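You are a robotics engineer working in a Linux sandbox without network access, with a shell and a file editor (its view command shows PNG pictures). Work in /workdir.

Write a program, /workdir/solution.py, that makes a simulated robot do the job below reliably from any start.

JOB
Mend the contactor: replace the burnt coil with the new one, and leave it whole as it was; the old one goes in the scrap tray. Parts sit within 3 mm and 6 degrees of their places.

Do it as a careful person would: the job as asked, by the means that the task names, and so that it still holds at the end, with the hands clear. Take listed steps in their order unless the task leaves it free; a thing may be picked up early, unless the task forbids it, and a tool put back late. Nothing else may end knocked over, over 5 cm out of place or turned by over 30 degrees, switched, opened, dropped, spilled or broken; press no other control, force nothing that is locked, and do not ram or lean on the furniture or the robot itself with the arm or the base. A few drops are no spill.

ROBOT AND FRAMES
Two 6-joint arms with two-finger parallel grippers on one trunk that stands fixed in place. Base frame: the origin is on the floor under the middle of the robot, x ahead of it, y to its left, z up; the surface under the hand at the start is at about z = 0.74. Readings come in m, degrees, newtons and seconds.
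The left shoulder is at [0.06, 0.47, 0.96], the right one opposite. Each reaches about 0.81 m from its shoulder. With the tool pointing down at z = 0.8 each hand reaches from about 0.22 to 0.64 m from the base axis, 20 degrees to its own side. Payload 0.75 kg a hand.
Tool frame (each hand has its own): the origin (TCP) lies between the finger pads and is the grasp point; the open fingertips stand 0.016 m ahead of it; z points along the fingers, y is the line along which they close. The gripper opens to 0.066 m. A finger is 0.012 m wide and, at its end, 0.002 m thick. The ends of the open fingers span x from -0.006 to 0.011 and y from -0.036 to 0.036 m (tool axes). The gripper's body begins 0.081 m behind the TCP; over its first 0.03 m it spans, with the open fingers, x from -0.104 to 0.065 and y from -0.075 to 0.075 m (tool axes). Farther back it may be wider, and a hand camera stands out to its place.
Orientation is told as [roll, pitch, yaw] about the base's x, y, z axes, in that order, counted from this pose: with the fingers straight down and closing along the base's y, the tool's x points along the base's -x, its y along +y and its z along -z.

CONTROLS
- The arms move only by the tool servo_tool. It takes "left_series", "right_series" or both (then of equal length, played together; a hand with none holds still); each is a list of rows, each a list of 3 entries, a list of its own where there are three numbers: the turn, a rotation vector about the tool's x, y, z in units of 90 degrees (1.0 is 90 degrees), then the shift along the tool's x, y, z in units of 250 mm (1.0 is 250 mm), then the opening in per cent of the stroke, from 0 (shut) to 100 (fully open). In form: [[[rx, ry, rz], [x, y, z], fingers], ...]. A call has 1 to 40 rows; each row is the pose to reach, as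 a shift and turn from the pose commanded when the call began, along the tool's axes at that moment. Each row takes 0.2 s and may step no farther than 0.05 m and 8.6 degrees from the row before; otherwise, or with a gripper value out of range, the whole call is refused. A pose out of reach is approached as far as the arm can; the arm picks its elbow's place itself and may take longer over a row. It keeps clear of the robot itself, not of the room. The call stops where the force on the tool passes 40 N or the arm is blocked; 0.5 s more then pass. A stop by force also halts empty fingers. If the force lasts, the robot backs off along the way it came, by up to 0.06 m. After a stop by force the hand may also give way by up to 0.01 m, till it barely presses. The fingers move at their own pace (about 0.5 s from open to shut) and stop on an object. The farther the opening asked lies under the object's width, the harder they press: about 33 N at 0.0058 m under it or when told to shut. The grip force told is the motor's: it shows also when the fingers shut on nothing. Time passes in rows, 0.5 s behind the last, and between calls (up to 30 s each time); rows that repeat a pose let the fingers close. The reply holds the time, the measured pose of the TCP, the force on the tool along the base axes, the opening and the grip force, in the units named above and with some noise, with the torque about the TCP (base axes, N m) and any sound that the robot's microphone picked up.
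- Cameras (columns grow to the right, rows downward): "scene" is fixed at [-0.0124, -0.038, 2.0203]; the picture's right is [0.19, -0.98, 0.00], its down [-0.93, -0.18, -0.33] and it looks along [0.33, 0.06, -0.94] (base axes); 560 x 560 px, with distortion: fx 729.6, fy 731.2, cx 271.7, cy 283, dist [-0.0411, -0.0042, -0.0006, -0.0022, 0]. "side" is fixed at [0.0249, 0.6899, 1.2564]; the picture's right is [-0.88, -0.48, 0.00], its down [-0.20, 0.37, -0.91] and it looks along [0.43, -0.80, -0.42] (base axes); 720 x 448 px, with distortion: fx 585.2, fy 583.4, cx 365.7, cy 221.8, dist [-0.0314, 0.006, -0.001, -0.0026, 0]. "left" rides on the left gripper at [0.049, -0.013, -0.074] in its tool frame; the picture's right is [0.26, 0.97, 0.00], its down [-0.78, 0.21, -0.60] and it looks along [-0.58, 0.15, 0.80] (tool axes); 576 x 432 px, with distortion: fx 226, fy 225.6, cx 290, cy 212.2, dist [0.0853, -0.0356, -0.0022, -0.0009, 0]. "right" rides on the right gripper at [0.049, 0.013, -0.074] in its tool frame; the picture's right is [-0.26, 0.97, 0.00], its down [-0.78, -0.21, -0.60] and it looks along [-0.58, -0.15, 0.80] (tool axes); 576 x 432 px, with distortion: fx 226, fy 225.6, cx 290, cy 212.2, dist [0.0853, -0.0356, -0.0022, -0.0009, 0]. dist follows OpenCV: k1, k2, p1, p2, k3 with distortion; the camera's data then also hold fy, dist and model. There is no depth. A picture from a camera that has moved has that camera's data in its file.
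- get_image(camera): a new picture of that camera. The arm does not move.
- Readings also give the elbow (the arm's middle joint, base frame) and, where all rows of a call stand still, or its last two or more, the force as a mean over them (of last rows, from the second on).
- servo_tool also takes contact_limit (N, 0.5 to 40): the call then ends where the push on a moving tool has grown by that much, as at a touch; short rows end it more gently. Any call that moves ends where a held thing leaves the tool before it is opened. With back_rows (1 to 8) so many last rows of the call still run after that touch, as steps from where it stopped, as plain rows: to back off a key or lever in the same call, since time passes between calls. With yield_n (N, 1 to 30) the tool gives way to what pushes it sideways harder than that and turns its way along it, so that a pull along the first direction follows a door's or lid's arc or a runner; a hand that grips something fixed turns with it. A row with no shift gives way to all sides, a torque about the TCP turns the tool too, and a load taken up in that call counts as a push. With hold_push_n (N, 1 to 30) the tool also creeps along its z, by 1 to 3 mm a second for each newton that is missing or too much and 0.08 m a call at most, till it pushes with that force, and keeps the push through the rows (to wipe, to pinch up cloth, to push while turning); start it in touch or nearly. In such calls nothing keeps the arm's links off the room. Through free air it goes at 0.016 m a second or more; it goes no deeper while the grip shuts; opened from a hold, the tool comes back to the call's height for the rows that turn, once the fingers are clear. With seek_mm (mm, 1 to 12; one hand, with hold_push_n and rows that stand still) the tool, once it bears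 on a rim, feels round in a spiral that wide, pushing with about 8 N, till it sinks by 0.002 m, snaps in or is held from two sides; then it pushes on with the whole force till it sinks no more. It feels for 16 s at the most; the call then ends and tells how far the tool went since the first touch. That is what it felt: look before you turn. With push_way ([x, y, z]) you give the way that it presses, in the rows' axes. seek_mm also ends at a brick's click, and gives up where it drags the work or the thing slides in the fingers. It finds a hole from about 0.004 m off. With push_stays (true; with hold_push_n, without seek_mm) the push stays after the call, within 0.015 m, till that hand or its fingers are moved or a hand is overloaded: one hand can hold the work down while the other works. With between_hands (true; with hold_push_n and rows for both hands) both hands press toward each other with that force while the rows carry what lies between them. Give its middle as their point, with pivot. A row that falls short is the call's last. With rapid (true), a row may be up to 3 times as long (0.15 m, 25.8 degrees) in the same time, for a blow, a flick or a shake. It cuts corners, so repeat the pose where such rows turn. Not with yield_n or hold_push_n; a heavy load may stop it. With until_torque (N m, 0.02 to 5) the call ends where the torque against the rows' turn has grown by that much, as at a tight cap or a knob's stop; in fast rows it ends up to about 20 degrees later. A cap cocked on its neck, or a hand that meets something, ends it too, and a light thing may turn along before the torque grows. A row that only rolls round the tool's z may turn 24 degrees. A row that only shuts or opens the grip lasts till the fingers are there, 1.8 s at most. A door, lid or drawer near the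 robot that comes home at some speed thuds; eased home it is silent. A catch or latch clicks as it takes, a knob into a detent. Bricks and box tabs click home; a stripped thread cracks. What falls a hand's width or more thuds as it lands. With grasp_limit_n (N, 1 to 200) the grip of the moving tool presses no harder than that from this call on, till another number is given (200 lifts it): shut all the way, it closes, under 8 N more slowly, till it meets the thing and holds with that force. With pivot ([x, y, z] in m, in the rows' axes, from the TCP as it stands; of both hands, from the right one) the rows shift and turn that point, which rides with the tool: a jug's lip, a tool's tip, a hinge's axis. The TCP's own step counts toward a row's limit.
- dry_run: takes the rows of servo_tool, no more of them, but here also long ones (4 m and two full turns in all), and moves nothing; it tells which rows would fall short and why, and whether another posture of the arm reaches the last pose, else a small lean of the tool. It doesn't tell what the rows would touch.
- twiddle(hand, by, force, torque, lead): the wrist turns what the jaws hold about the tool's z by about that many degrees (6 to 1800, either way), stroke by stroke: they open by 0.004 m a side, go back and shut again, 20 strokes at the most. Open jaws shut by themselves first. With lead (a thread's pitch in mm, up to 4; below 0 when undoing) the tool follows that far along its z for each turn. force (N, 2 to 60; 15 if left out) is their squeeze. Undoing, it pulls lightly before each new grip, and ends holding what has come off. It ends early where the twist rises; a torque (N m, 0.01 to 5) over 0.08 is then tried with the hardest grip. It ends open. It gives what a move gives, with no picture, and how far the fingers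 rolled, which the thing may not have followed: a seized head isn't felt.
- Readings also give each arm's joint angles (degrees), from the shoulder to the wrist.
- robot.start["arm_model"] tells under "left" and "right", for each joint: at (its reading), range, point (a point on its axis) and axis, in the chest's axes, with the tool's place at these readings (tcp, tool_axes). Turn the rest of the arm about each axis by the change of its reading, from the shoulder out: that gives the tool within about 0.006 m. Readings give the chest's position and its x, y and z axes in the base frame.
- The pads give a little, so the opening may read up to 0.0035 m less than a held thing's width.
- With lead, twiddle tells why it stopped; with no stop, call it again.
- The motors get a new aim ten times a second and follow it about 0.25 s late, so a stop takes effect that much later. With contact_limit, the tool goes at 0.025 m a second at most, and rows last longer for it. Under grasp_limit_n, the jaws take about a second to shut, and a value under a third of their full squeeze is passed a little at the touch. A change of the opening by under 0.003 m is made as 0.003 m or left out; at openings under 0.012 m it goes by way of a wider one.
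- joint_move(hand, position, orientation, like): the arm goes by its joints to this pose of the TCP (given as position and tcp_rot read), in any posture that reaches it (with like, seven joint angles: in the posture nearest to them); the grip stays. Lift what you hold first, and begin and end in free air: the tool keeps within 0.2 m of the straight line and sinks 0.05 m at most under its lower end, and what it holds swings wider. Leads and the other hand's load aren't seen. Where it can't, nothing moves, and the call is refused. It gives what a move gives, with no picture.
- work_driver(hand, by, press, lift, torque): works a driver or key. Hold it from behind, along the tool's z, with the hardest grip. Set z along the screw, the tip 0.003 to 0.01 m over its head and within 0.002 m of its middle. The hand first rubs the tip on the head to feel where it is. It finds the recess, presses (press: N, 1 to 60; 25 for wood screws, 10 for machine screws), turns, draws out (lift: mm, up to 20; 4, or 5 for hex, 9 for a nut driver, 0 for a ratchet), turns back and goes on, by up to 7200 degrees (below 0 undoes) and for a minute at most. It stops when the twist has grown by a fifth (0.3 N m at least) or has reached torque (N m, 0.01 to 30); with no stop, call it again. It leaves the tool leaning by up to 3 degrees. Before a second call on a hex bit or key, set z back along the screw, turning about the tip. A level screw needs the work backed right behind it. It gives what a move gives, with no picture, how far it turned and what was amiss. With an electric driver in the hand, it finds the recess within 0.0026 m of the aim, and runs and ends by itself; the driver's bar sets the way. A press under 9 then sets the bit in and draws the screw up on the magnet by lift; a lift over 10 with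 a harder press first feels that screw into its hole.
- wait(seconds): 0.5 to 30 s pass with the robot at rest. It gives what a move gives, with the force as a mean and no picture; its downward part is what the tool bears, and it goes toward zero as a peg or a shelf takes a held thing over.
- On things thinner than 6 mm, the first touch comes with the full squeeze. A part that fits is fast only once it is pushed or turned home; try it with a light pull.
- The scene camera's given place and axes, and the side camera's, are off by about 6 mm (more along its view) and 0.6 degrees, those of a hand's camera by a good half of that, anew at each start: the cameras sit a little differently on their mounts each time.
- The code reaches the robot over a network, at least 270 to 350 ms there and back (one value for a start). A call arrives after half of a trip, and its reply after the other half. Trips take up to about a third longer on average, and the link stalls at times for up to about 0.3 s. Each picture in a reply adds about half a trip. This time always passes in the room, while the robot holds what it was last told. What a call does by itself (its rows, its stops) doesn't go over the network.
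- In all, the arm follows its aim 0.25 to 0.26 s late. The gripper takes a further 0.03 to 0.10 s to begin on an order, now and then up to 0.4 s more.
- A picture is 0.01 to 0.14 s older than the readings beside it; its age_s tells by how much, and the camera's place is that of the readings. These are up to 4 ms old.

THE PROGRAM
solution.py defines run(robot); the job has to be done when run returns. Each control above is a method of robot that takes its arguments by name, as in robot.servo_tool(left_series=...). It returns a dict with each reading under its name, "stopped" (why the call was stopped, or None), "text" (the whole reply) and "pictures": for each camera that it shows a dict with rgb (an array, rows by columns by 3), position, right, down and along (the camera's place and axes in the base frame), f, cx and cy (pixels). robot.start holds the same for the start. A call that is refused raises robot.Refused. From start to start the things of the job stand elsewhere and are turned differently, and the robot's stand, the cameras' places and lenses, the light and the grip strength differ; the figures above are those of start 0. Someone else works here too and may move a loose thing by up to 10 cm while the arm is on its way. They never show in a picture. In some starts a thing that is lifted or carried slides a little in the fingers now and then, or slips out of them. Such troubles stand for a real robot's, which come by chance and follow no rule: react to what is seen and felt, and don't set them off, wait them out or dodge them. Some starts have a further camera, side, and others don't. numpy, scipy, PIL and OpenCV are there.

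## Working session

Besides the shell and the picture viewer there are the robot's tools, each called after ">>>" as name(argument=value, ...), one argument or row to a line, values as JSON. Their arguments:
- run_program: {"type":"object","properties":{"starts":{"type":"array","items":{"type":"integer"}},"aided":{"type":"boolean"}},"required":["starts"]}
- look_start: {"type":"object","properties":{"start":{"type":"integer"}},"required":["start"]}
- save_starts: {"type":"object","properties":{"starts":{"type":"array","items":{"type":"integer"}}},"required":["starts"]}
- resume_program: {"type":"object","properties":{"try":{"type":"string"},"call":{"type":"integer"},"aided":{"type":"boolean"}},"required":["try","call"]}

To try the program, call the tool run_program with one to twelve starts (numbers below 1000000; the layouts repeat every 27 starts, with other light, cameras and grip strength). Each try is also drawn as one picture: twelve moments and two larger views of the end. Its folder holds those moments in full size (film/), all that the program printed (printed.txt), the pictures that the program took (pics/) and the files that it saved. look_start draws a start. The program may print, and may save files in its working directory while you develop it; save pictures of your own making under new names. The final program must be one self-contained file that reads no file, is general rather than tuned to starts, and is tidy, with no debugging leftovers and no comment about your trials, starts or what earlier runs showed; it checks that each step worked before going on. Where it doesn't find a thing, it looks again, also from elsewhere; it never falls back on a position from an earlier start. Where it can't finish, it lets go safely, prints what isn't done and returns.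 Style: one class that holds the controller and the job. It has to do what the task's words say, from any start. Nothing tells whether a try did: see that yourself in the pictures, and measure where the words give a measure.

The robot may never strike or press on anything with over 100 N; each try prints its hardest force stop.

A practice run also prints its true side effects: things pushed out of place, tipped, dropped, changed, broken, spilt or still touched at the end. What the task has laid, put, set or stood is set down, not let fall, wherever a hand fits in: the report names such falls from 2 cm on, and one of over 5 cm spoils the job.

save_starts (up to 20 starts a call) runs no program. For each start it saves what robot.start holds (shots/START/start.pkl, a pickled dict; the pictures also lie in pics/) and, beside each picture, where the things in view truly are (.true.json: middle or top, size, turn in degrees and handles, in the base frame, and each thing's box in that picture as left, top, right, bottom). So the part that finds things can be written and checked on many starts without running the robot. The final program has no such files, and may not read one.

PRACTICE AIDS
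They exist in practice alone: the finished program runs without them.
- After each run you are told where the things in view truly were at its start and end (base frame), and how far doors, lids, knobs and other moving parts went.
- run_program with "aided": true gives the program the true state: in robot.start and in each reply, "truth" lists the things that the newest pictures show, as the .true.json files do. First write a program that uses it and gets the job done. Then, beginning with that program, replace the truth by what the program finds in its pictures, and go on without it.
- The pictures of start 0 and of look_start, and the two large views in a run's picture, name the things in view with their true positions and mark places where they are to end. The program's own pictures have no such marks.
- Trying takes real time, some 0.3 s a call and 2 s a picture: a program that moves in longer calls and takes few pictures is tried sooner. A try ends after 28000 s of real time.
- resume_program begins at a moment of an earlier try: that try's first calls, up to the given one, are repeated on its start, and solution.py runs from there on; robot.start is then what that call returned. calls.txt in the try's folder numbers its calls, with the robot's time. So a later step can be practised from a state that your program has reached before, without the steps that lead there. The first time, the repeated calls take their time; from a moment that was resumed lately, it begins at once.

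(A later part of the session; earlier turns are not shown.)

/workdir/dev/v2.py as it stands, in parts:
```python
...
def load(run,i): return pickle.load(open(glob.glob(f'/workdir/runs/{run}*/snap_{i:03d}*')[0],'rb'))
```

```bash
cd /workdir && cat dev/resume.py dev/t14.py dev/rec.py dev/log.sh dev/sh.py dev/full.py dev/p1.py; ls runs | tail -30; ls dev
```

```text
# usage: resume.py RUN CALL test.py [verbose]; without CALL lists the snapshots
import sys,pickle,base64,subprocess
d=pickle.load(open(f'/workdir/runs/{sys.argv[1]}/record.pkl','rb'))['states']
if len(sys.argv)<3: print({k:v[:2] for k,v in d.items()});sys.exit()
subprocess.run(['/workdir/dev/build.sh',(sys.argv+['1'])[4]])
open('/workdir/solution.py','a').write(f'\nBLOB={base64.b64encode(d[int(sys.argv[2])][2])!r}\n'+open(sys.argv[3]).read())
def run(robot):
    m, args = resumed(robot, BLOB); arm = m.arms[args[1] == 'right']; seat = args[2]; name = arm.holds; shape = BODIES[name]
    def where(): d = inverse(seat) @ m.tool(arm) @ arm.grip; return f'{d[:3,3]*1000} {rotvec_of(d)/DEG} F={m.reading[arm.side+"_wrist_force"]}'
    def approach(goal, rows, least, rise=10 * MM, gain=1.0):
        q = m.joints(arm, goal); d = m.joints(arm, raised(goal, rise)) - q
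        d = np.where(d < 0, -1, 1) * np.maximum(np.abs(d), least * SLIP)
        down, up = m.leads(arm, q); back, come = np.where(d > 0, up, down), np.where(d > 0, down, up)
        m.command(arm, [q + d + back] * 2 + [q + d * k + come for k in np.linspace(1, 0, rows + 1)[1:]])
        miss = arm.angles - q
        arm.trim -= gain * miss
        return miss, (m.tool(arm) - goal)[:3, 3]
    try:
        m.travel(arm, seat @ inverse(arm.grip))
        v = m.hand_view(arm); m.see_grip(arm, v); m.see_base(arm, v)
        for rows, least, off in ((1, 3, (0, 0)), (3, 3, (2, 1)), (3, 5, (-1, 2)), (6, 5, (0, -2)), (2, 2, (1, 1))):
            goal = raised(seat @ shift([off[0] * MM, off[1] * MM, 0]), shape.rim - shape.seat + 8 * MM) @ inverse(arm.grip)
            for k in range(6):
                miss, e = approach(goal, rows, least, gain=0.8 if k < 3 else 0)
                print(rows, least, k, 'miss', miss / DEG, 'e', e * 1000, 't', round(_t(), 1))
        for off in ((0, 0), (0, 2.5), (0, -2.5), (2.3, 0), (-2.3, 0), (1.8, 1.8), (-1.8, -1.8)):
            at = seat @ shift([off[0] * MM, off[1] * MM, 0])
            for k in range(2):
                v = m.hand_view(arm); m.see_grip(arm, v); m.see_base(arm, v)
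                approach(raised(at, shape.rim - shape.seat + 4 * MM) @ inverse(arm.grip), 3, 3, gain=.6)
            print('OFF', off, 'start', where(), 't', _t())
            tool = at @ inverse(arm.grip)
            m.follow(arm, [m.joints(arm, m.swung(arm, m.tool(arm), -8 * MM))], free=False)
            print('   entered', where())
            for radius in (1.5, 2.5, 3):
                height = m.tool(arm)[2, 3] - tool[2, 3]
                if height < 2.5 * MM: break
                turns = np.arange(1, 13) * np.pi / 6
                ring = shift(np.stack([np.cos(turns) * radius * MM, np.sin(turns) * radius * MM, 0 * turns + height - 4 * MM], 1)) @ tool
                m.follow(arm, m.joints(arm, ring), free=False)
                print('   ring', radius, where())
                m.descend(arm, raised(tool, -8 * MM), 4.5 * MM)
                print('   down', where())
            m.relax(arm)
            v = m.hand_view(arm); m.see_base(arm, v, without=name); print('   base seen', where()); m.see_grip(arm, v); print('   seen', where())
            m.glide(arm, raised(m.tool(arm), 22 * MM), 6 * MM)
    except Exception: print(traceback.format_exc())
    finish(m)
import sys,pickle,glob,time,json
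exec(open('/workdir/core.py').read())
sys.path.insert(0,'/workdir/dev')
from mont import mont
np.set_printoptions(suppress=True,precision=2,linewidth=170)
class Rec:
    def __init__(s,run):
        s.dir=glob.glob(f'/workdir/runs/{run}')[0]; d=pickle.load(open(s.dir+'/record.pkl','rb')); s.__dict__.update(d)
        s.calls=[i for i,c in enumerate(s.log) if c[0]=='get_image']
    def picture(s,n):
        i=s.calls[n]; cam,p=list(s.log[i][2]['pictures'].items())[0]
        if p.get('rgb') is not None: return dict(p,rgb=cv2.imdecode(p['rgb'],1))
        fs=sorted(f for f in glob.glob(s.dir+'/pics/*.png') if not f.split('/')[-1].startswith('000_'))
        fs.sort(key=lambda f:int(f.split('/')[-1].split('_')[0]))
        return dict(p,rgb=cv2.imread(fs[n])[...,::-1].copy())
    def view(s,f):
        v=view_of(s.picture(f['pic']),f['camera'].copy()); v.free=np.unpackbits(f['free'])[:v.free.size].reshape(v.free.shape); return v
    def fits_of(s,n): return [f for f in s.fits if f['pic']==n]
def drawfit(view,moving,fixed,im=None,s=2,col=(0,255,255)):
    if im is None:
        im=cv2.resize((np.clip((view.tone**2-8)/255,0,1)**.7*255).astype(np.uint8)[...,::-1],None,fx=s,fy=s,interpolation=cv2.INTER_CUBIC)
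    e=outline(view,moving,fixed)
    off=np.arange(-1,1.1,.25)
    r=response(view.sharp,e,e.pixels[:,None]+off[:,None]*e.normals[:,None]).max(1) if len(e.pixels) else []
    for u,c,k in zip(e.pixels,e.crease,r): cv2.circle(im,tuple(np.round(((u+.5)*s-.5)*16).astype(int).tolist()),14,(255,0,255) if k<.2 else (255,255,0) if c else col,-1,cv2.LINE_AA,4)
    return im,e
def crop(view,moving,fixed,size=540,pad=14):
    e=outline(view,moving,fixed); lo,hi=e.pixels.min(0)-pad,e.pixels.max(0)+pad; c=(lo+hi)/2; h=(hi-lo).max()/2
    s=max(2,int(size/2/h)+1); im,_=drawfit(view,moving,fixed,s=s)
    return cv2.resize(cv2.getRectSubPix(im,(int(2*h*s),)*2,tuple(((c+.5)*s).tolist())),(size,size),interpolation=cv2.INTER_AREA)
#!/bin/bash
for r in /workdir/runs/$1; do echo == $r; f=$r/log.txt; [ -f $f ] || f=$r/printed.txt; grep -v "mv t" $f | grep -v "   fit" | grep -v "   mount" | cut -c1-${2:-170}; done
# usage: sh.py run pic:idx ...
exec(open('/workdir/dev/rec.py').read())
R=Rec(sys.argv[1]);ims=[]
for a in sys.argv[2:]:
    n,k=(list(map(int,a.split(':')))+[0])[:2]; f=R.fits_of(n)[k]; v=R.view(f)
    g=fit(v,f['guesses'],f['fixed'],f['twists'],f['tries'])
    im=crop(v,g.poses,f['fixed']); cv2.putText(im,f'{a} {g.score:.2f}',(5,20),0,.6,(255,255,255),2); ims.append(im)
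mont(ims,3 if len(ims)!=4 else 2,'/workdir/pics/m.png')
# usage: full.py run:pic ...
exec(open('/workdir/dev/rec.py').read())
ims=[];C={}
for a in sys.argv[1:]:
    r,n=a.split(':');R=C.setdefault(r,Rec(r));im=R.picture(int(n))['rgb'][...,::-1].copy();im=cv2.resize(im,(576,432));cv2.putText(im,a,(5,20),0,.6,(0,0,255),2);ims.append(im)
mont(ims,3,'/workdir/pics/m.png')
import sys,pickle,json,glob,time
exec(open('/workdir/core.py').read())
np.set_printoptions(suppress=True,precision=2,linewidth=200)
class R: pass
for s in eval(sys.argv[1]):
    st=pickle.load(open(f'/workdir/shots/{s}/start.pkl','rb'));th={}
    for f in glob.glob(f'/workdir/shots/{s}/pics/*.true.json'):
        for t in json.load(open(f))['things']:
            if 'centre' in t: th[t['name']]=t
    r=R();r.start=st;m=Mender(r)
    P=lambda t:shift([*t['centre'][:2],TABLE])@turn('z',(t['yaw']+90)*DEG)
    m.things={'base':P(th['arc cover']),'tray':P(th['scrap tray']),'new coil':P(th['new coil'])}
    m.things.update({p:m.seat_of(p) for p,_ in STEPS[:4]});b=m.things['base'][:3,3]
    X,Y=MAP_POINTS[...,0],MAP_POINTS[...,1]
    if 'leaflet' in th: L=inverse(P(th['leaflet']));far=apply(L,MAP_POINTS)[...,0]<-.075
    else: far=X<b[0]+.13
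    m.mat=(X>b[0]-.2)&(np.abs(Y-b[1])<.3)&far
    m.backdrop=(TABLE+np.where(X<TRUNK[0],TRUNK[1],np.minimum(2*distance_from(m.mat),np.where(X>b[0],.15,.015)))).astype(np.float32)
    out=f'{s:2d}';t0=time.time()
    for name,where in STEPS:
        for k in range(3):
            try: arm,g,goal,final=m.plan(name,where)
            except RuntimeError as e: out+=' FAIL';break
            d=lambda t:f'{np.arcsin(t[2,0])/-DEG:.0f}/{norm(t[:3,3]-arm.lengths[2]*t[:3,2]-arm.shoulder)*1000:.0f}'
            a,c=m.things[name]@g,goal@g
            out+=f' |{name[:3]} {arm.side[0]} {d(a)}>{norm(c[:3,3]-arm.lengths[2]*c[:3,2]-arm.shoulder)*1000:.0f}'+(f'{(goal[:2,3]-b[:2])*1000}'.replace('.','').replace('  ',' ') if where=='aside' or not final else '')
            m.things[name]=goal
            if final: break
    print(out,round(time.time()-t0,1))
009_start4
010_start4
011_start0
011_start4
012_start1
012_start2
012_start3
012_start5
013_start3
014_start3
015_start10
015_start11
015_start13
015_start22
015_start6
015_start7
015_start8
015_start9
016_start12
016_start14
016_start15
016_start16
016_start17
016_start18
016_start19
016_start20
016_start21
016_start23
016_start24
016_start7
ba.py
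base.pkl
base.py
build.sh
bundle.py
ctl0.py
emb.py
f1.py
f2.py
fit0.py
fixed.txt
full.py
geo.py
hook.py
k1.py
k2.py
k3.py
k4.py
log.sh
m1.py
m2.py
m3.py
m4.py
m5.py
m6.py
m7.py
mont.py
p1.py
p2.py
poses006.pkl
rec.py
replay.py
resume.py
s1.py
sh.py
snaps.py
t1.py
t10.py
t11.py
t13.py
t14.py
t2.py
t3.py
t4.py
t5.py
t6.py
t7.py
t8.py
t9.py
v1.py
v2.py
v3.py
```

```bash
cd /workdir && dev/log.sh 016_start17 | head -12; sed -n 1,12p runs/016_start17/calls.txt | cut -c1-400; python3 - <<'E'
import pickle,numpy as np
np.set_printoptions(suppress=True,precision=3,linewidth=200)
d=pickle.load(open('runs/016_start17/record.pkl','rb'))
s=d['start']
for k in s:
    if k.startswith(('left_','right_')): print(k,s[k])
for c in d['log'][:4]:
    print(c[0],{k:len(v) for k,v in c[1].items()}); print(c[2]['text'][:900])
E
```

```text
== /workdir/runs/016_start17
  t=4 call 2 HEARD None STOP stopped in row 4 (right hand): the force on the tool passed its limit at 40 N (the readings are from after the stop); the commanded pose is n
Trouble: stopped in row 4 (right hand): the force on the tool passed its limit at 40 N (the readings are from after the stop); the commanded pose is now the measured one.
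t=15 call 8 p1 PLAN cover->aside left final=True from [446.83 215.95 822.  ] lean -0 span 0.467 roll 57 to [419.99 399.5  770.  ] lean -0 span 0.367 roll 79
  t=39 descend touch=False e=[ 0.61 -0.75  0.3 ] F=[1.4, 1.3, 4.8]
  t=41 grip 55.0 F=[-2.5, 2.0, 6.8] skew=[-1.09  1.46  2.01] off=[-2.86  4.19  2.  ]
  t=44 call 18 HEARD pop STOP None F=[3.5, -1.8, 4.5] w=55.0
  t=51 descend touch=True e=[ 0.19  0.17 23.96] F=[-5.4, 1.4, 17.7]
t=56 call 29 p5 PLAN carrier->aside left final=True from [446.84 193.95 817.  ] lean -0 span 0.479 roll 55 to [280.  297.5 764. ] lean -0 span 0.280 roll 51
  t=70 descend touch=False e=[ 0.35 -0.48  1.06] F=[0.6, -1.0, 5.5]
  t=71 grip 31.5 F=[-11.8, 9.5, 3.3] skew=[-0.85  1.67  2.15] off=[-2.92  4.37  2.56]
  t=79 descend touch=True e=[-0.97  0.62 24.41] F=[-4.9, 6.5, 14.1]
1 2.7 s servo_tool
2 4.3 s servo_tool
3 5.3 s servo_tool
4 6.5 s servo_tool
5 7.9 s servo_tool
6 9.1 s servo_tool
7 14.8 s servo_tool
8 15.1 s get_image
9 29.4 s servo_tool
10 29.7 s get_image
11 33.3 s servo_tool
12 33.6 s get_image
left_position [0.3327, 0.3418, 1.0251]
left_tcp_rot [0.3, 0.5, -0.1]
left_wrist_force [0.3, -0.8, 0.2]
left_moment [-0.02, 0.0, 0.01]
left_grip_width 0.066
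left_gripper_force 0.1
left_joint angles [25.2, -10.0, 0.0, 107.9, -0.1, 82.8, 25.1]
left_elbow [0.066, 0.4671, 1.266]
right_position [0.3534, 0.0017, 0.9725]
right_tcp_rot [-0.7, 0.5, 0.2]
right_wrist_force [-0.6, -1.6, -0.8]
right_moment [-0.01, -0.01, 0.01]
right_grip_width 0.066
right_gripper_force 0.0
right_joint angles [58.1, 48.5, 0.0, 30.3, 0.1, 102.1, 57.9]
right_elbow [0.1998, -0.2458, 1.114]
servo_tool {'left_series': 8}
time: 2.7
left_position: [0.33, 0.4687, 0.9787]
left_tcp_rot: [-0.1, -0.3, 0.1]
left_wrist_force: [14.5, -1.7, 3.2]
left_moment: [0.0, 0.37, 0.09]
left_grip_width: 0.066
left_gripper_force: 0.2
left_joint angles: [0.2, -14.6, 0.0, 121.5, 0.1, 72.9, 0.3]
left_elbow: [0.0421, 0.47, 1.265]
right_position: [0.3533, 0.0016, 0.9708]
right_tcp_rot: [-0.8, 0.5, 0.1]
right_wrist_force: [11.3, 18.3, 6.6]
right_moment: [-0.28, 0.25, 0.02]
right_grip_width: 0.066
right_gripper_force: 0.0
right_joint angles: [58.1, 48.4, 0.0, 30.8, 0.1, 101.7, 57.9]
right_elbow: [0.1991, -0.246, 1.1139]
left joints allow a turn about the tool's z of: [170.0, -170.0]
chest position: [-0.0, -0.0, 0.96]
chest axes: [[1.0, 0.0, 0.0], [0.0, 1.0, 0.0], [0.0, 0.0, 1.0]]
servo_tool {'right_series': 22}
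time: 4.3
left_position: [0.3298, 0.4688, 0.9785]
left_tcp_rot: [-0.1, -0.3, 0.2]
left_wrist_force: [0.5, 0.1, 1.3]
left_moment: [0.04, 0.26, 0.01]
left_grip_width: 0.066
left_gripper_force: 0.1
left_joint angles: [0.2, -14.7, 0.0, 121.5, 0.1, 72.9, 0.3]
left_elbow: [0.0421, 0.47, 1.265]
right_position: [0.3657, -0.0143, 0.9794]
right_tcp_rot: [-0.5, 0.3, 0.4]
right_wrist_force: [-19.5, -29.1, -11.0]
right_moment: [0.29, -0.22, 0.03]
right_grip_width: 0.066
right_gripper_force: 0.2
right_joint angles: [56.1, 45.3, 0.0, 34.9, 0.1, 100.3, 55.6]
right_elbow: [0.202, -0.2578, 1.1289]
right joints allow a turn about the tool's z of: [120.0, -230.0]
chest position: [-0.0, -0.0, 0.96]
chest axes: [[1.0, 0.0, 0.0], [0.0, 1.0, 0.0], [0.0, 0.0, 1.0]]
stops so far: 1, the hardest at 40 N
stopped in row 4 (right hand): the force on the tool passed its limit at 40 N (the readings are from after the s
servo_tool {'right_series': 1}
time: 5.3
left_position: [0.3298, 0.4688, 0.9785]
left_tcp_rot: [-0.1, -0.3, 0.2]
left_wrist_force: [0.7, -0.5, 0.1]
left_moment: [0.02, 0.26, -0.05]
left_grip_width: 0.066
left_gripper_force: 0.0
left_joint angles: [0.2, -14.7, 0.0, 121.5, 0.1, 72.9, 0.3]
left_elbow: [0.0421, 0.47, 1.265]
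right_position: [0.3654, -0.0136, 0.9823]
right_tcp_rot: [-0.4, 0.4, 0.4]
right_wrist_force: [-11.5, -17.2, -10.8]
right_moment: [0.18, -0.26, -0.03]
right_grip_width: 0.066
right_gripper_force: 0.0
right_joint angles: [56.2, 45.6, 0.0, 33.9, 0.1, 101.1, 55.7]
right_elbow: [0.203, -0.2571, 1.1271]
right joints allow a turn about the tool's z of: [120.0, -230.0]
chest position: [-0.0, -0.0, 0.96]
chest axes: [[1.0, 0.0, 0.0], [0.0, 1.0, 0.0], [0.0, 0.0, 1.0]]
stops so far: 1, the hardest at 40 N
servo_tool {'right_series': 2}
time: 6.5
left_position: [0.3298, 0.4688, 0.9785]
left_tcp_rot: [-0.1, -0.3, 0.2]
left_wrist_force: [0.0, -0.7, 0.7]
left_mean force: [0.55, 0.27, 0.54]
left_moment: [0.01, 0.28, 0.02]
left_grip_width: 0.066
left_gripper_force: 0.2
left_joint angles: [0.2, -14.7, 0.0, 121.5, 0.1, 72.9, 0.3]
left_elbow: [0.0421, 0.47, 1.265]
right_position: [0.3655, -0.0136, 0.9834]
right_tcp_rot: [-0.3, 0.3, 0.4]
right_wrist_force: [-11.6, -16.9, -9.2]
right_mean force: [-11.98, -17.62, -10.05]
right_moment: [0.29, -0.28, 0.0]
right_grip_width: 0.066
right_gripper_force: 0.0
right_joint angles: [56.2, 45.6, 0.0, 33.7, 0.1, 101.2, 55.7]
right_elbow: [0.203, -0.2571, 1.1271]
right joints allow a turn about the tool's z of: [120.0, -230.0]
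chest position: [-0.0, -0.0, 0.96]
chest axes: [[1.0, 0.0, 0.0], [0.0, 1.0, 0.0], [0.0, 0.0, 1.0]]
stops so far: 1, the hardest at 40 N
```

```bash
cd /workdir && grep -n "STOP" runs/016_start16/log.txt | head; grep -v "   fit" runs/016_start16/log.txt | grep -B22 -A50 "STOP [a-zA-Z]*orce" | cut -c1-230 | head -100
```

```text
31:  t=43 call 17 HEARD pop STOP None F=[3.2, -2.5, 5.7] w=55.0
143:  t=184 call 105 HEARD None STOP stopped in row 10 (right hand): the held thing left the tool; the commanded pose is now the measured one F=[-2.2, -2.9, -1.3] w=0.0
199:  t=248 call 144 HEARD None STOP stopped in row 1 (right hand): the force on the tool passed its limit at 40 N (the readings are from after the stop); the commanded pose is now the measured one F=[-5.3, -5.2, 1.1] w=47.6
425:  t=487 call 295 HEARD snap STOP None F=[1.6, -3.2, 23.9] w=0.0
```

```bash
cd /workdir && sed -n 178,245p runs/016_start16/log.txt | cut -c1-200; python3 - <<'E'
import pickle,numpy as np,glob
for s in range(27):
    st=pickle.load(open(f'/workdir/shots/{s}/start.pkl','rb'))
    print(s,round(st['left_joint angles'][3]-11.3),round(st['right_joint angles'][3]-11.3),end=' | ')
E
```

```text
   fit p25 ['new coil'] s=0.92 n=263 u=0.3 d=[-0.01 -0.03 -0.02] r=[-0.01 -0.01  0.  ]
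   fit p25 ['new coil'] s=0.93 n=259 u=0.4 d=[ 0.   -0.04 -0.15] r=[-0.09 -0.21 -0.06]
   fit p25 ['new coil'] s=0.93 n=259 u=0.4 d=[ 0.01 -0.04 -0.16] r=[-0.11 -0.34 -0.1 ]
   fit p25 ['base'] s=0.74 n=555 u=0.7 d=[-0.41 -0.27  1.2 ] r=[0.06 0.22 0.02]
     mv t=230 nudge n=1 z=73.5 e=[-2.84 -1.62 -2.93] want=[0.   0.   0.   0.2  0.35 0.32] miss=[ 0.12  0.19  0.03 -0.2   0.68 -0.12] F=[-13.3, -18.4, 1.0]
     mv t=231 nudge n=1 z=76.6 e=[ 0.4  -1.21 -0.08] want=[ 0.   -0.25  0.   -0.22 -0.73  0.44] miss=[ 0.   -0.   -0.09 -0.5   0.32  0.36] F=[8.8, 9.8, -7.1]
     mv t=232 nudge n=1 z=77.7 e=[0.6  0.71 0.78] want=[ 0.    0.    0.    0.43  0.   -0.29] miss=[ 0.05 -0.09  0.07 -0.13 -0.34  0.09] F=[10.7, 12.7, -7.3]
   fit p26 ['new coil'] s=0.92 n=259 u=0.2 d=[-0.01  0.   -0.  ] r=[ 0.    0.   -0.01]
   fit p26 ['new coil'] s=0.93 n=259 u=0.3 d=[-0.07 -0.   -0.04] r=[ 0.03  0.08 -0.12]
   fit p26 ['new coil'] s=0.93 n=259 u=0.3 d=[-0.08  0.   -0.06] r=[ 0.04  0.16 -0.08]
   fit p26 ['base'] s=0.73 n=538 u=0.8 d=[ 0.11 -0.44 -0.85] r=[-0.23 -0.02  0.12]
     mv t=235 line_up n=1 z=72.4 e=[0.   1.38 3.06] want=[ 0.    0.86 -0.   -0.    0.    0.  ] miss=[ 0.04 -0.28  0.04  0.19 -0.15 -0.  ] F=[1.5, 0.5, 5.8]
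  t=235 p26 entered [-0.98  0.87 33.03] [-0.09 -0.35 -0.43]
     mv t=238 sink n=12 z=64.6 e=[-1.61 -0.13 -3.3 ] want=[-0.47  0.7  -0.43  0.7   0.22 -1.18] miss=[ 0.04  0.1   0.51  0.42 -0.54 -0.12] F=[-16.1, -18.6, 1.2]
     mv t=240 nudge n=1 z=60.5 e=[0.51 0.6  0.11] want=[ 0.    0.47  0.    0.23 -0.62 -0.49] miss=[-0.02  0.24 -0.52 -0.03  0.39  0.29] F=[-2.5, -5.8, 8.9]
     mv t=241 nudge n=1 z=56.6 e=[ 0.22  0.05 -0.85] want=[ 0.    0.29  0.    0.    0.   -0.25] miss=[-0.03  0.02  0.18  0.18 -0.34  0.25] F=[-13.3, -16.8, 2.8]
     mv t=242 nudge n=1 z=55.4 e=[0.23 0.25 3.27] want=[ 0.    0.47  0.    0.2  -0.41 -0.66] miss=[ 0.02 -0.27 -0.16 -0.19  0.37  0.46] F=[-8.1, -12.5, 7.7]
     mv t=243 nudge n=1 z=49.6 e=[0.22 0.17 1.61] want=[ 0.    0.76  0.    0.2  -0.59 -0.52] miss=[-0.01 -0.17  0.03 -0.    0.02  0.22] F=[-5.7, -9.9, 9.2]
     mv t=244 nudge n=1 z=44.4 e=[-0.32 -0.03  0.29] want=[ 0.    0.55  0.    0.   -0.41 -0.35] miss=[-0.02 -0.06  0.09  0.2   0.01  0.15] F=[-8.8, -10.4, 3.9]
     mv t=245 nudge n=1 z=40.8 e=[-0.01  0.24  1.15] want=[ 0.    0.51  0.    0.2  -0.55 -0.54] miss=[ 0.05 -0.1  -0.06 -0.18  0.1   0.44] F=[-7.9, -13.8, 6.8]
     mv t=247 nudge n=1 z=40.5 e=[-0.03  0.48  4.79] want=[ 0.    0.52  0.    0.   -0.44 -0.41] miss=[-0.06 -0.48  0.04  0.28  0.35  0.01] F=[-7.0, -11.3, 11.8]
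  t=248 call 144 HEARD None STOP stopped in row 1 (right hand): the force on the tool passed its limit at 40 N (the readings are from after the stop); the commanded pose is now the measured one F=[-5.
     mv t=248 nudge n=1 z=40.3 e=[-0.02  0.36  8.97] want=[ 0.    0.95  0.    0.2  -0.82 -0.46] miss=[ 0.02 -0.89 -0.1  -0.29  0.94  0.46] F=[-5.3, -5.2, 1.1]
Trouble: stopped in row 1 (right hand): the force on the tool passed its limit at 40 N (the readings are from after the stop); the commanded pose is now the measured one.
     mv t=251 glide n=4 z=79.7 e=[2.3 2.3 9.4] want=[ 0.   -2.95 -0.37 -0.91  3.14  1.42] miss=[ 0.03 -0.75 -0.29 -0.28  0.02  0.28] F=[-1.1, -1.3, -9.2]
     mv t=254 travel n=12 z=49.1 e=[1.62 3.59 8.05] want=[-21.88  -3.77  15.55   8.07  -2.78 -28.84] miss=[ 0.09 -0.78  0.03  0.72 -0.18 -0.36] F=[3.7, 2.8, 5.1]
   fit p27 ['new coil'] s=0.79 n=261 u=0.8 d=[ 0.01 -0.07  0.01] r=[0.02 0.   0.01]
   fit p27 ['new coil'] s=0.80 n=267 u=0.6 d=[ 0.06 -0.07  0.21] r=[ 0.44 -0.01  0.05]
   fit p27 ['new coil'] s=0.81 n=269 u=0.1 d=[ 0.05 -0.03  0.2 ] r=[0.73 0.01 0.04]
     mv t=257 glide n=2 z=40.8 e=[0.89 2.34 5.58] want=[ 0.08  1.47 -0.24 -1.14 -0.26  0.67] miss=[ 0.02 -0.58  0.13  0.64 -0.14 -0.17] F=[-15.1, -9.2, 5.0]
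     mv t=258 nudge n=1 z=40.4 e=[1.59 2.75 4.96] want=[ 0.    0.49  0.   -0.67  0.    0.25] miss=[ 0.02 -0.38 -0.12  0.67 -0.11 -0.25] F=[-7.6, -5.7, 4.5]
     mv t=259 nudge n=1 z=37.4 e=[1.61 1.21 3.52] want=[ 0.    0.61  0.   -0.69  0.    0.25] miss=[-0.02 -0.33 -0.01  0.29 -0.2  -0.25] F=[-3.8, -3.3, 4.0]
     mv t=260 nudge n=1 z=35.2 e=[-0.5  -0.13 -1.64] want=[ 0.    0.    0.   -0.39  0.6   0.34] miss=[ 0.04  0.18 -0.03 -0.1  -0.01  0.06] F=[-13.9, -9.3, 1.8]
     mv t=261 nudge n=1 z=33.4 e=[1.13 2.17 2.18] want=[ 0.    0.46  0.    0.23 -0.57 -0.32] miss=[ 0.01 -0.13 -0.04  0.66 -0.29 -0.58] F=[-0.3, -0.2, 3.6]
     mv t=262 nudge n=1 z=29.0 e=[0.11 0.6  1.17] want=[ 0.    0.53  0.   -0.57  0.    0.41] miss=[ 0.02 -0.15  0.09  0.15 -0.11 -0.21] F=[-5.1, -3.0, 3.6]
     mv t=263 nudge n=1 z=29.0 e=[1.47 1.45 5.55] want=[ 0.    0.6   0.    0.   -0.51  0.  ] miss=[-0.03 -0.37 -0.41  0.09  0.59  0.  ] F=[-16.2, -9.1, 9.0]
     mv t=264 nudge n=1 z=28.7 e=[2.42 2.38 9.26] want=[ 0.    1.01  0.    0.   -0.52  0.  ] miss=[ 0.03 -0.93 -0.04  0.21  0.09 -0.1 ] F=[-2.0, -2.8, 12.7]
  t=264 descend touch=True e=[ 2.49  2.44 25.48] F=[-2.0, -2.8, 12.7]
     mv t=269 glide n=4 z=73.6 e=[0.2 0.1 6.8] want=[ 0.   -4.15 -0.21 -1.65  3.92  2.52] miss=[-0.01 -1.    0.59  0.15 -0.25 -0.32] F=[-3.2, -0.1, -9.1]
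   mount right 0.93 [ 45.52  13.52 -72.86]
   fit p28 ['new coil'] s=0.85 n=292 u=0.8 d=[2.23 4.03 1.53] r=[ 1.43 -0.31 -0.65]
t=273 call 162 p29 PLAN new coil->seat right final=True from [ 501.8  -144.26  768.84] lean 30 span 0.495 roll -92 to [396.51  30.34 780.84] lean 30 span 0.523 roll -64
     mv t=281 travel n=34 z=87.8 e=[-0.7   0.42  2.97] want=[  -3.5    -2.32    4.6     9.96   -0.23 -189.22] miss=[-0.06 -0.55  0.61  0.74 -0.33 -0.48] F=[14.1, 7.7, -7.0]
   mount right 0.93 [ 45.52  13.52 -72.86]
   fit p29 ['new coil'] s=0.85 n=315 u=0.5 d=[-0.12  1.83 -0.7 ] r=[-0.92  0.    0.07]
     mv t=284 glide n=4 z=58.6 e=[-1.32 -1.68 -0.48] want=[ 2.17  4.78 -3.44 -1.41 -1.8   2.08] miss=[-0.08 -0.06  0.12 -0.27  0.41  0.22] F=[-14.2, -8.2, 3.9]
     mv t=286 nudge n=1 z=59.3 e=[-0.73  0.53 -0.15] want=[ 0.    0.    0.    0.61 -0.44 -0.54] miss=[ 0.08  0.06 -0.12 -0.13  0.21  0.14] F=[-13.2, -7.7, 4.5]
   mount right 0.93 [ 45.52  13.52 -72.86]
   fit p30 ['new coil'] s=0.84 n=359 u=0.4 d=[-0.03 -1.13 -0.17] r=[-0.25 -0.09  0.11]
     mv t=288 nudge n=1 z=53.3 e=[ 0.13 -0.06 -0.45] want=[ 0.    0.57  0.   -0.34 -0.58  0.  ] miss=[ 0.1   0.02 -0.06 -0.46 -0.09  0.2 ] F=[-9.8, -5.9, 5.2]
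     mv t=289 nudge n=1 z=48.1 e=[0.38 0.71 0.21] want=[ 0.    0.62  0.    0.4  -0.46 -0.42] miss=[ 0.06  0.   -0.04  0.02 -0.16  0.22] F=[-8.3, -5.0, 4.8]
     mv t=290 nudge n=1 z=42.7 e=[0.58 0.27 0.38] want=[ 0.    0.61  0.    0.   -0.37 -0.43] miss=[-0.03  0.04 -0.12  0.1   0.03  0.13] F=[-16.2, -9.2, 3.4]
     mv t=291 nudge n=1 z=37.9 e=[0.27 0.15 1.65] want=[ 0.    0.72  0.    0.36 -0.45 -0.71] miss=[ 0.04 -0.17 -0.06 -0.26  0.11  0.41] F=[-3.6, -4.0, 5.1]
     mv t=292 nudge n=1 z=30.6 e=[-0.01  0.    0.17] want=[ 0.    0.84  0.    0.46 -0.66 -0.78] miss=[-0.01 -0.01 -0.01  0.04  0.04  0.18] F=[-5.1, -3.6, 5.4]
  t=292 descend touch=False e=[-0.03  0.26  0.22] F=[-5.1, -3.6, 5.4]
  t=294 grip 47.6 F=[-14.1, -6.9, 5.0] skew=[ 1.49  2.24 -5.1 ] off=[-2.83 -7.84  3.46]
     mv t=295 glide n=3 z=50.3 e=[ 0.4  0.  -0.1] want=[-0.   -2.31  0.09 -1.17  1.82  1.71] miss=[-0.01 -0.06  0.18  0.17 -0.35 -0.11] F=[17.4, 9.7, -10.2]
   fit p31 ['new coil'] s=0.31 n=274 u=0.4 d=[0.   0.02 0.03] r=[ 0. -0. -0.]
   fit p31 ['new coil'] s=0.81 n=272 u=0.7 d=[0.14 0.64 0.73] r=[ 0.14  0.11 -0.13]
   fit p31 ['new coil'] s=0.81 n=274 u=0.4 d=[0.14 0.67 0.72] r=[ 0.22  0.13 -0.16]
     mv t=300 travel n=11 z=95.8 e=[ 0.84 -0.02 -1.59] want=[ 22.05   1.01 -12.25 -10.25   0.72  29.78] miss=[ 0.07  0.24 -0.24 -0.57 -0.04  0.32] F=[-11.9, -14.5, 3.2]
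   fit p32 ['new coil'] s=0.83 n=272 u=0.2 d=[ 0.   -0.   -0.01] r=[-0.01  0.01  0.  ]
   fit p32 ['new coil'] s=0.84 n=272 u=0.4 d=[-0.02  0.04 -0.07] r=[-0.04  0.16  0.15]
   fit p32 ['new coil'] s=0.83 n=272 u=0.4 d=[-0.    0.04 -0.08] r=[-0.02  0.21  0.2 ]
   fit p32 ['base'] s=0.68 n=459 u=0.4 d=[0.29 2.07 0.69] r=[ 0.28 -0.45 -0.32]
     mv t=303 nudge n=1 z=79.8 e=[ 0.8  -1.76 -0.98] want=[ 0.    1.65  0.    1.52 -1.77 -1.19] miss=[ 0.03  0.06 -0.16 -1.02  0.34  0.39] F=[-9.9, -12.9, 3.1]
     mv t=304 nudge n=1 z=80.2 e=[ 0.52  0.57 -0.37] want=[ 0.    0.    0.    0.8   0.   -0.28] miss=[-0.    0.08 -0.03  0.1  -0.25 -0.42] F=[-7.5, -6.8, 3.3]
   fit p33 ['new coil'] s=0.81 n=272 u=0.1 d=[0.   0.01 0.  ] r=[-0.  0.  0.]
0 61 63 | 1 71 46 | 2 61 52 | 3 59 87 | 4 74 60 | 5 66 59 | 6 65 63 | 7 71 43 | 8 66 64 | 9 74 60 | 10 71 49 | 11 75 51 | 12 87 9 | 13 69 30 | 14 68 50 | 15 63 61 | 16 66 69 | 17 97 19 | 18 71 50 | 19 70 66 | 20 65 61 | 21 71 65 | 22 63 63 | 23 78 46 | 24 73 47 | 25 78 59 | 26 71 61 | 
```

```bash
cd /workdir && grep -n "does not go in" runs/016_start7/log.txt; grep -v "   mount" runs/016_start7/log.txt | grep -B95 "does not go in" | grep -v "mv t" | cut -c1-170
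```

```text
487:Trouble: the cover does not go in.
   fit p54 ['cover'] s=0.50 n=816 u=1.2 d=[ 0.1  -0.02  0.06] r=[-0.04  0.01  0.03]
   fit p54 ['cover'] s=0.85 n=837 u=2.9 d=[-0.04 -0.07  1.34] r=[-2.21  0.35  0.12]
   fit p54 ['cover'] s=0.90 n=846 u=0.6 d=[0.06 0.09 1.15] r=[-2.98  0.2  -0.04]
  t=437 p54 grip moved [-0.63 -0.11 -1.41] [ 0.36 -2.2  -0.15]
   fit p54 ['base', 'new coil', 'armature', 'carrier'] s=0.61 n=293 u=0.3 d=[-0.12  0.46 -0.04] r=[ 0.06 -0.01  0.03]
   fit p55 ['cover'] s=0.71 n=834 u=1.4 d=[ 0.07 -0.06  0.09] r=[-0.09 -0.    0.03]
   fit p55 ['cover'] s=0.88 n=838 u=2.2 d=[-0.06  0.18  0.61] r=[-1.69  0.25 -0.2 ]
   fit p55 ['cover'] s=0.91 n=845 u=0.6 d=[-0.02  0.34  0.41] r=[-2.35  0.29 -0.34]
  t=444 p55 grip moved [-0.27 -0.12 -0.66] [ 0.25 -1.7   0.16]
   fit p55 ['base', 'new coil', 'armature', 'carrier'] s=0.76 n=289 u=0.3 d=[ 0.15  0.03 -0.06] r=[-0.11 -0.05  0.09]
  t=451 p55 entered [ 1.36 -1.42 10.54] [-2.12 -2.53 -0.23]
  t=456 descend touch=True e=[ 3.12 -1.6  17.88] F=[-8.2, 2.5, 19.5]
  t=462 descend touch=True e=[ 3.42 -1.2  17.48] F=[-5.5, 1.8, 19.4]
  t=467 descend touch=True e=[ 3.52 -1.   17.38] F=[0.7, -5.4, 20.2]
  t=472 descend touch=True e=[ 2.72 -2.7  17.08] F=[-10.2, 3.2, 13.8]
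  t=472 sunk False [ 2.74 -2.92  9.21] [-0.44  0.19  0.39]
   fit p56 ['cover'] s=0.49 n=836 u=1.2 d=[0.06 0.09 0.06] r=[-0.  0. -0.]
   fit p56 ['cover'] s=0.89 n=809 u=3.0 d=[0.01 0.16 1.54] r=[-2.33  0.07 -0.22]
   fit p56 ['cover'] s=0.90 n=815 u=0.6 d=[0.09 0.05 1.26] r=[-2.82 -0.02 -0.29]
  t=474 p56 grip moved [-0.32  0.03 -1.62] [ 0.03 -2.33  0.17]
   fit p56 ['base', 'new coil', 'armature', 'carrier'] s=0.50 n=276 u=1.5 d=[ 0.34  2.8  -0.87] r=[ 0.04 -0.12 -0.35]
   fit p57 ['cover'] s=0.51 n=812 u=0.8 d=[0.04 0.01 0.07] r=[-0.04 -0.   -0.  ]
   fit p57 ['cover'] s=0.89 n=800 u=3.2 d=[-0.1  -0.13  1.16] r=[-2.53  0.17  0.04]
   fit p57 ['cover'] s=0.91 n=809 u=0.6 d=[ 0.03 -0.14  0.83] r=[-3.3   0.02 -0.15]
  t=480 p57 grip moved [-0.66 -0.11 -1.32] [ 0.18 -2.53 -0.07]
   fit p57 ['base', 'new coil', 'armature', 'carrier'] s=0.93 n=173 u=1.4 d=[ 0.13 -2.2   0.77] r=[-0.5  -0.17  0.34]
   fit p58 ['cover'] s=0.68 n=804 u=1.2 d=[0.05 0.05 0.1 ] r=[-0.08 -0.01  0.03]
   fit p58 ['cover'] s=0.92 n=820 u=2.2 d=[-0.03  0.04  0.53] r=[-1.73  0.02 -0.17]
   fit p58 ['cover'] s=0.93 n=820 u=0.5 d=[0.05 0.02 0.38] r=[-2.03 -0.08 -0.27]
  t=486 p58 grip moved [-0.35 -0.02 -0.64] [ 0.01 -1.73  0.11]
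   fit p58 ['base', 'new coil', 'armature', 'carrier'] s=0.93 n=166 u=0.3 d=[-0.25 -0.   -0.06] r=[-0.1  -0.02  0.04]
   fit p59 ['cover'] s=0.90 n=820 u=0.3 d=[0.   0.01 0.01] r=[-0.02 -0.    0.  ]
   fit p59 ['cover'] s=0.91 n=818 u=0.5 d=[ 0.05  0.02 -0.08] r=[-0.3  -0.11 -0.1 ]
   fit p59 ['cover'] s=0.91 n=818 u=0.2 d=[ 0.06  0.02 -0.09] r=[-0.33 -0.14 -0.1 ]
   fit p59 ['base', 'new coil', 'armature', 'carrier'] s=0.93 n=166 u=0.2 d=[-0.02  0.07  0.05] r=[-0.04 -0.05  0.01]
   fit p60 ['cover'] s=0.92 n=818 u=0.1 d=[ 0.   -0.    0.01] r=[-0.01 -0.    0.  ]
   fit p60 ['cover'] s=0.92 n=818 u=0.1 d=[ 0.02 -0.01 -0.03] r=[-0.07 -0.06 -0.01]
   fit p60 ['cover'] s=0.92 n=818 u=0.1 d=[ 0.03 -0.01 -0.04] r=[-0.08 -0.08 -0.02]
   fit p60 ['base', 'new coil', 'armature', 'carrier'] s=0.94 n=166 u=0.2 d=[-0.01 -0.02  0.08] r=[-0.06 -0.06 -0.01]
  t=507 p60 entered [ 0.9  -0.18 10.26] [-1.8  -2.05  0.5 ]
  t=512 descend touch=True e=[ 2.23 -0.06 17.54] F=[-13.1, 5.3, 14.0]
  t=516 descend touch=True e=[ 2.63 -2.46 17.44] F=[-6.6, 1.1, 14.5]
  t=520 descend touch=True e=[ 3.03 -1.16 17.14] F=[-9.2, 7.1, 13.7]
  t=524 descend touch=True e=[ 3.03 -2.06 16.94] F=[-7.2, -0.9, 20.5]
  t=524 sunk False [ 2.89 -2.13  8.98] [-0.13  0.1  -0.34]
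Trouble: the cover does not go in.
```

```bash
cd /workdir && dev/log.sh 016_start7 | tail -75 | cut -c1-150; grep -v "   mount" runs/016_start7/log.txt | sed -n '/t=437 p54/,/t=472 sunk/p' | grep "mv t" | cut -c1-200
```

```text
t=109 call 69 p13 PLAN burnt coil->tray left final=False from [396.29 132.75 782.  ] lean -0 span 0.477 roll 45 to [260.   -2.5 770. ] lean -0 span 0.
  t=125 descend touch=False e=[0.51 0.36 1.41] F=[-0.8, 1.3, 4.9]
  t=127 grip 47.3 F=[0.7, 1.5, 6.0] skew=[-0.15 -2.11 -3.23] off=[ -4.8  -12.5    0.81]
  t=137 descend touch=True e=[ 0.41 -0.47 23.52] F=[-2.4, 8.8, 14.7]
t=143 call 92 p17 PLAN burnt coil->tray right final=True from [260.44   2.23 770.  ] lean 0 span 0.513 roll -23 to [401.16 -76.89 774.  ] lean 0 span 
  t=164 descend touch=False e=[ 0.43 -0.31 -0.92] F=[-7.0, -16.9, 4.9]
  t=166 grip 47.3 F=[-7.7, -19.8, 3.2] skew=[-0.73  1.06  0.  ] off=[  0.86 -13.1    4.08]
  t=176 descend touch=True e=[ 2.18  1.98 23.48] F=[-1.8, -1.3, 8.9]
t=181 call 115 p21 PLAN new coil->seat left final=True from [486.73 181.35 770.  ] lean -0 span 0.515 roll -123 to [396.29 132.75 782.  ] lean -0 span
  t=202 descend touch=False e=[-0.51  0.04 -0.11] F=[-3.6, 1.7, 4.9]
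  t=204 grip 47.3 F=[-9.4, 6.8, 4.5] skew=[ 0.17 -2.26 -3.23] off=[ -4.8  -12.5    0.19]
  t=206 call 127 HEARD None STOP stopped in row 3 (left hand): the held thing left the tool; the commanded pose is now the measured one F=[8.8, -5.3, 
Trouble: the new coil left the fingers.
t=218 call 133 p24 PLAN new coil->seat left final=True from [485.15 181.66 770.  ] lean -0 span 0.514 roll -124 to [396.29 132.75 782.  ] lean -0 span
  t=235 descend touch=False e=[ 1.22 -0.06  1.59] F=[2.8, -2.3, 5.0]
  t=242 grip 47.3 F=[-2.6, 2.4, 4.3] skew=[ 0.33 -2.18 -3.23] off=[ -4.8  -12.5    0.49]
  t=257 p28 entered [-1.05  1.08 29.15] [ 0.36  0.14 -0.29]
  t=267 descend touch=True e=[ 0.51 -0.2   7.44] F=[-5.2, 5.5, 14.5]
  t=267 sunk True [ 0.52  0.03 -0.55] [ 0.48 -0.04  0.07]
  t=272 SEATED? new coil [ 0.32 -0.66  0.18] [0.02 0.01 0.13]
t=272 call 169 p30 PLAN armature->seat left final=True from [280.5  277.64 764.  ] lean -0 span 0.292 roll 52 to [396.29 132.75 810.1 ] lean -0 span 0
  t=284 descend touch=False e=[ 0.75 -0.29  0.09] F=[-0.2, 0.7, 6.9]
  t=286 grip 19.4 F=[-5.9, 4.8, 4.4] skew=[ 0.13 -2.12 -2.95] off=[ -5.34 -13.4    2.99]
  t=291 p33 grip moved [ 1.06 -0.64 -0.86] [ 0.01 -0.   -0.05]
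  t=296 p34 entered [0.26 0.3  7.43] [0.28 0.13 0.15]
  t=300 descend touch=True e=[ 0.92 -0.91  8.41] F=[-5.9, 6.2, 16.7]
  t=300 sunk True [ 0.86 -0.85  0.42] [0.17 0.11 0.12]
  t=306 SEATED? armature [ 0.9  -0.48  0.03] [-0.    0.   -0.13]
t=306 call 194 p36 PLAN carrier->seat left final=True from [281.73 135.93 764.  ] lean -0 span 0.401 roll 35 to [396.29 132.75 817.  ] lean -0 span 0.
  t=316 descend touch=False e=[-1.36  1.48 -1.45] F=[-4.5, 6.6, 5.7]
  t=322 grip 31.3 F=[-2.5, 1.9, 4.3] skew=[-0.36 -1.79 -2.85] off=[ -5.09 -13.14   0.35]
  t=324 p38 grip moved [ 0.87 -1.72  1.2 ] [-0.05  0.63  0.06]
  t=344 p42 entered [-0.82 -0.15  5.86] [1.13 0.95 0.23]
  t=349 descend touch=True e=[ 1.28 -2.61  8.13] F=[-7.7, 6.4, 16.8]
  t=349 sunk True [ 1.   -2.27  0.15] [ 0.84  0.67 -0.08]
  t=354 SEATED? carrier [ 0.66 -2.14  0.39] [0.   0.   0.13]
t=354 call 232 p44 PLAN cover->seat left final=True from [380.55 338.58 770.  ] lean 0 span 0.346 roll 68 to [396.26 154.75 822.  ] lean -0 span 0.465
  t=369 descend touch=False e=[ 1.24 -0.94  0.72] F=[3.5, -0.2, 5.9]
  t=371 grip 55.1 F=[-9.7, 3.9, 6.0] skew=[ 0.24 -3.03 -2.87] off=[ -5.03 -13.21   1.22]
  t=395 p50 entered [ 0.57 -0.4   8.86] [-0.96 -1.    0.01]
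  t=400 descend touch=True e=[ 0.96 -2.72 16.45] F=[-13.1, 8.5, 8.8]
  t=405 descend touch=True e=[ 2.96 -1.52 16.35] F=[-8.9, 6.9, 13.2]
  t=411 descend touch=True e=[ 2.96 -1.41 16.45] F=[-4.6, 3.2, 13.2]
  t=416 descend touch=True e=[ 2.86 -2.52 16.25] F=[-11.2, 10.0, 16.4]
  t=416 sunk False [ 2.88 -2.53  8.26] [-0.02  0.05  0.15]
  t=418 p51 grip moved [-0.64 -0.1  -1.57] [ 0.38 -2.55 -0.02]
  t=437 p54 grip moved [-0.63 -0.11 -1.41] [ 0.36 -2.2  -0.15]
  t=444 p55 grip moved [-0.27 -0.12 -0.66] [ 0.25 -1.7   0.16]
  t=451 p55 entered [ 1.36 -1.42 10.54] [-2.12 -2.53 -0.23]
  t=456 descend touch=True e=[ 3.12 -1.6  17.88] F=[-8.2, 2.5, 19.5]
  t=462 descend touch=True e=[ 3.42 -1.2  17.48] F=[-5.5, 1.8, 19.4]
  t=467 descend touch=True e=[ 3.52 -1.   17.38] F=[0.7, -5.4, 20.2]
  t=472 descend touch=True e=[ 2.72 -2.7  17.08] F=[-10.2, 3.2, 13.8]
  t=472 sunk False [ 2.74 -2.92  9.21] [-0.44  0.19  0.39]
  t=474 p56 grip moved [-0.32  0.03 -1.62] [ 0.03 -2.33  0.17]
  t=480 p57 grip moved [-0.66 -0.11 -1.32] [ 0.18 -2.53 -0.07]
  t=486 p58 grip moved [-0.35 -0.02 -0.64] [ 0.01 -1.73  0.11]
  t=507 p60 entered [ 0.9  -0.18 10.26] [-1.8  -2.05  0.5 ]
  t=512 descend touch=True e=[ 2.23 -0.06 17.54] F=[-13.1, 5.3, 14.0]
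  t=516 descend touch=True e=[ 2.63 -2.46 17.44] F=[-6.6, 1.1, 14.5]
  t=520 descend touch=True e=[ 3.03 -1.16 17.14] F=[-9.2, 7.1, 13.7]
  t=524 descend touch=True e=[ 3.03 -2.06 16.94] F=[-7.2, -0.9, 20.5]
  t=524 sunk False [ 2.89 -2.13  8.98] [-0.13  0.1  -0.34]
Trouble: the cover does not go in.
  t=536 descend touch=True e=[-0.56 -0.57 27.44] F=[-3.9, 3.7, 14.7]
t=544 call 359 p63 PLAN cover->seat left final=True from [379.91 339.14 770.  ] lean 0 span 0.346 roll 67 to [396.26 154.75 822.  ] lean -0 span 0.465
  t=558 descend touch=False e=[-0.47 -0.43 -0.09] F=[-3.4, 1.7, 5.7]
  t=559 grip 55.1 F=[-5.4, 2.8, 5.7] skew=[ 0.11 -2.88 -3.35] off=[-8.27 -8.6   0.61]
  t=576 p67 entered [ 0.68 -0.78  6.38] [-0.95  0.13 -0.43]
  t=582 descend touch=True e=[ 0.6  -0.56  9.97] F=[-14.4, 9.5, 12.5]
  t=582 sunk True [ 0.28 -0.53  1.95] [ 0.06  0.36 -0.37]
  t=587 SEATED? cover [0.26 0.13 0.56] [ 0.01 -0.   -0.21]
  t=591 grip 0.0 F=[1.2, -0.9, -6.9] skew=[ 0.02 -2.01 -3.02] off=[ -4.87 -12.99   1.86]
  t=598 call 395 HEARD snap STOP None F=[1.7, 2.0, 21.2] w=0.0
END t 606.8 calls 399 pics 69 cpu 91
     mv t=441 nudge n=1 z=89.7 e=[ 2.09  0.61 -0.29] want=[-0.88  0.    0.    1.37  0.37 -1.32] miss=[ 0.07  0.05 -0.03  0.42 -0.28 -0.48] F=[-4.8, 5.8, 9.4]
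     mv t=442 nudge n=1 z=89.4 e=[ 0.53 -0.14 -0.29] want=[ 0.    0.    0.   -0.53  0.29  0.53] miss=[-0.07  0.18 -0.25  0.24  0.18  0.27] F=[-7.8, 10.7, 7.0]
     mv t=443 nudge n=1 z=89.4 e=[-0.3 -0.3 -0. ] want=[ 0.    0.    0.    0.    0.   -0.25] miss=[ 0.   -0.   -0.   -0.14 -0.   -0.25] F=[-8.7, 10.8, 8.8]
     mv t=444 nudge n=1 z=89.3 e=[ 0.  -0.  -0.1] want=[0.   0.   0.   0.   0.   0.27] miss=[ 0.03  0.06 -0.08 -0.09  0.09 -0.27] F=[-3.9, 7.4, 8.5]
     mv t=447 nudge n=1 z=89.4 e=[ 0.44 -0.43  1.62] want=[0.  0.2 0.  0.  0.  0. ] miss=[-0.   -0.19 -0.02  0.   -0.02  0.1 ] F=[8.0, -4.5, 15.7]
     mv t=448 nudge n=1 z=89.6 e=[ 0.19 -0.33 -0.33] want=[-0.57  0.    0.    1.33  0.29 -1.13] miss=[-0.12  0.02  0.04  0.27 -0.16 -0.47] F=[-1.8, 2.9, 12.8]
     mv t=449 nudge n=1 z=89.6 e=[-0.   0.1 -0. ] want=[0.   0.   0.   0.   0.   0.25] miss=[-0.08  0.01 -0.    0.21  0.04 -0.35] F=[-4.1, 4.4, 12.6]
     mv t=450 nudge n=1 z=89.5 e=[ 0.  -0.1 -0.1] want=[0.   0.   0.   0.   0.   0.25] miss=[-0.01  0.14 -0.22 -0.    0.26 -0.15] F=[-8.9, 8.4, 9.2]
     mv t=451 line_up n=1 z=89.5 e=[ 1.82 -1.81  8.53] want=[ 0.    1.06  0.    0.   -0.    0.  ] miss=[-0.   -1.03 -0.04  0.    0.06  0.2 ] F=[-4.5, 3.8, 19.5]
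     mv t=454 sink n=12 z=89.5 e=[ 1.22 -1.55  4.5 ] want=[ 0.25  2.79 -3.88 -0.62  4.31  0.72] miss=[ 0.37 -0.48 -0.21 -0.97  0.04  0.08] F=[-14.0, 6.1, 11.9]
     mv t=456 nudge n=1 z=89.5 e=[ 2.74 -1.75  4.49] want=[0.   0.6  0.   0.   0.51 0.57] miss=[ 0.17 -0.26 -0.57 -0.21  0.19  0.33] F=[-11.7, 6.2, 12.5]
     mv t=456 nudge n=1 z=89.5 e=[ 2.1  -1.74  9.3 ] want=[0.   1.14 0.   0.   0.   0.  ] miss=[ 0.02 -1.07 -0.11  0.01  0.16  0.1 ] F=[-8.2, 2.5, 19.5]
     mv t=460 sink n=12 z=89.0 e=[ 1.56 -0.5   4.  ] want=[-0.55  0.13  0.8   1.17 -0.86 -1.07] miss=[ 0.24 -0.41 -0.18 -0.38  0.11 -0.33] F=[-14.9, 7.7, 12.4]
     mv t=461 nudge n=1 z=89.1 e=[ 2.84 -1.32  4.4 ] want=[ 0.    0.56  0.   -0.26  0.44  0.87] miss=[ 0.22 -0.38 -0.35 -0.23 -0.04 -0.07] F=[-11.3, 6.2, 11.8]
     mv t=462 nudge n=1 z=89.1 e=[ 2.56 -1.26  8.99] want=[ 0.    1.1   0.   -0.22  0.    0.47] miss=[ 0.01 -1.01 -0.14  0.23  0.18 -0.27] F=[-5.5, 1.8, 19.4]
     mv t=465 sink n=12 z=88.9 e=[ 1.34 -0.1   4.3 ] want=[-0.46  0.29  0.48  0.86 -0.65 -0.65] miss=[ 0.17 -0.34 -0.32 -0.16  0.45 -0.45] F=[-15.2, 10.2, 14.8]
     mv t=466 nudge n=1 z=89.0 e=[ 2.88 -0.96  4.27] want=[ 0.    0.54  0.   -0.37  0.44  0.9 ] miss=[ 0.15 -0.47 -0.15  0.04 -0.23 -0.  ] F=[-11.1, 6.6, 12.8]
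     mv t=467 nudge n=1 z=89.0 e=[ 2.75 -0.92  8.62] want=[ 0.    1.05  0.   -0.34  0.    0.25] miss=[ 0.1  -1.04 -0.03  0.14  0.02  0.05] F=[0.7, -5.4, 20.2]
     mv t=470 sink n=12 z=88.6 e=[-0.38 -1.4   4.1 ] want=[-0.4   0.38  0.29  0.68 -0.6  -0.72] miss=[ 0.03 -0.31 -0.33 -0.47  0.54 -0.58] F=[-3.0, -3.8, 20.4]
     mv t=472 nudge n=1 z=88.7 e=[ 2.15 -2.44  4.1 ] want=[0.   0.55 0.   0.2  0.51 0.8 ] miss=[ 0.07 -0.57  0.01 -0.21 -0.59 -0.3 ] F=[-10.2, 3.2, 13.8]
```

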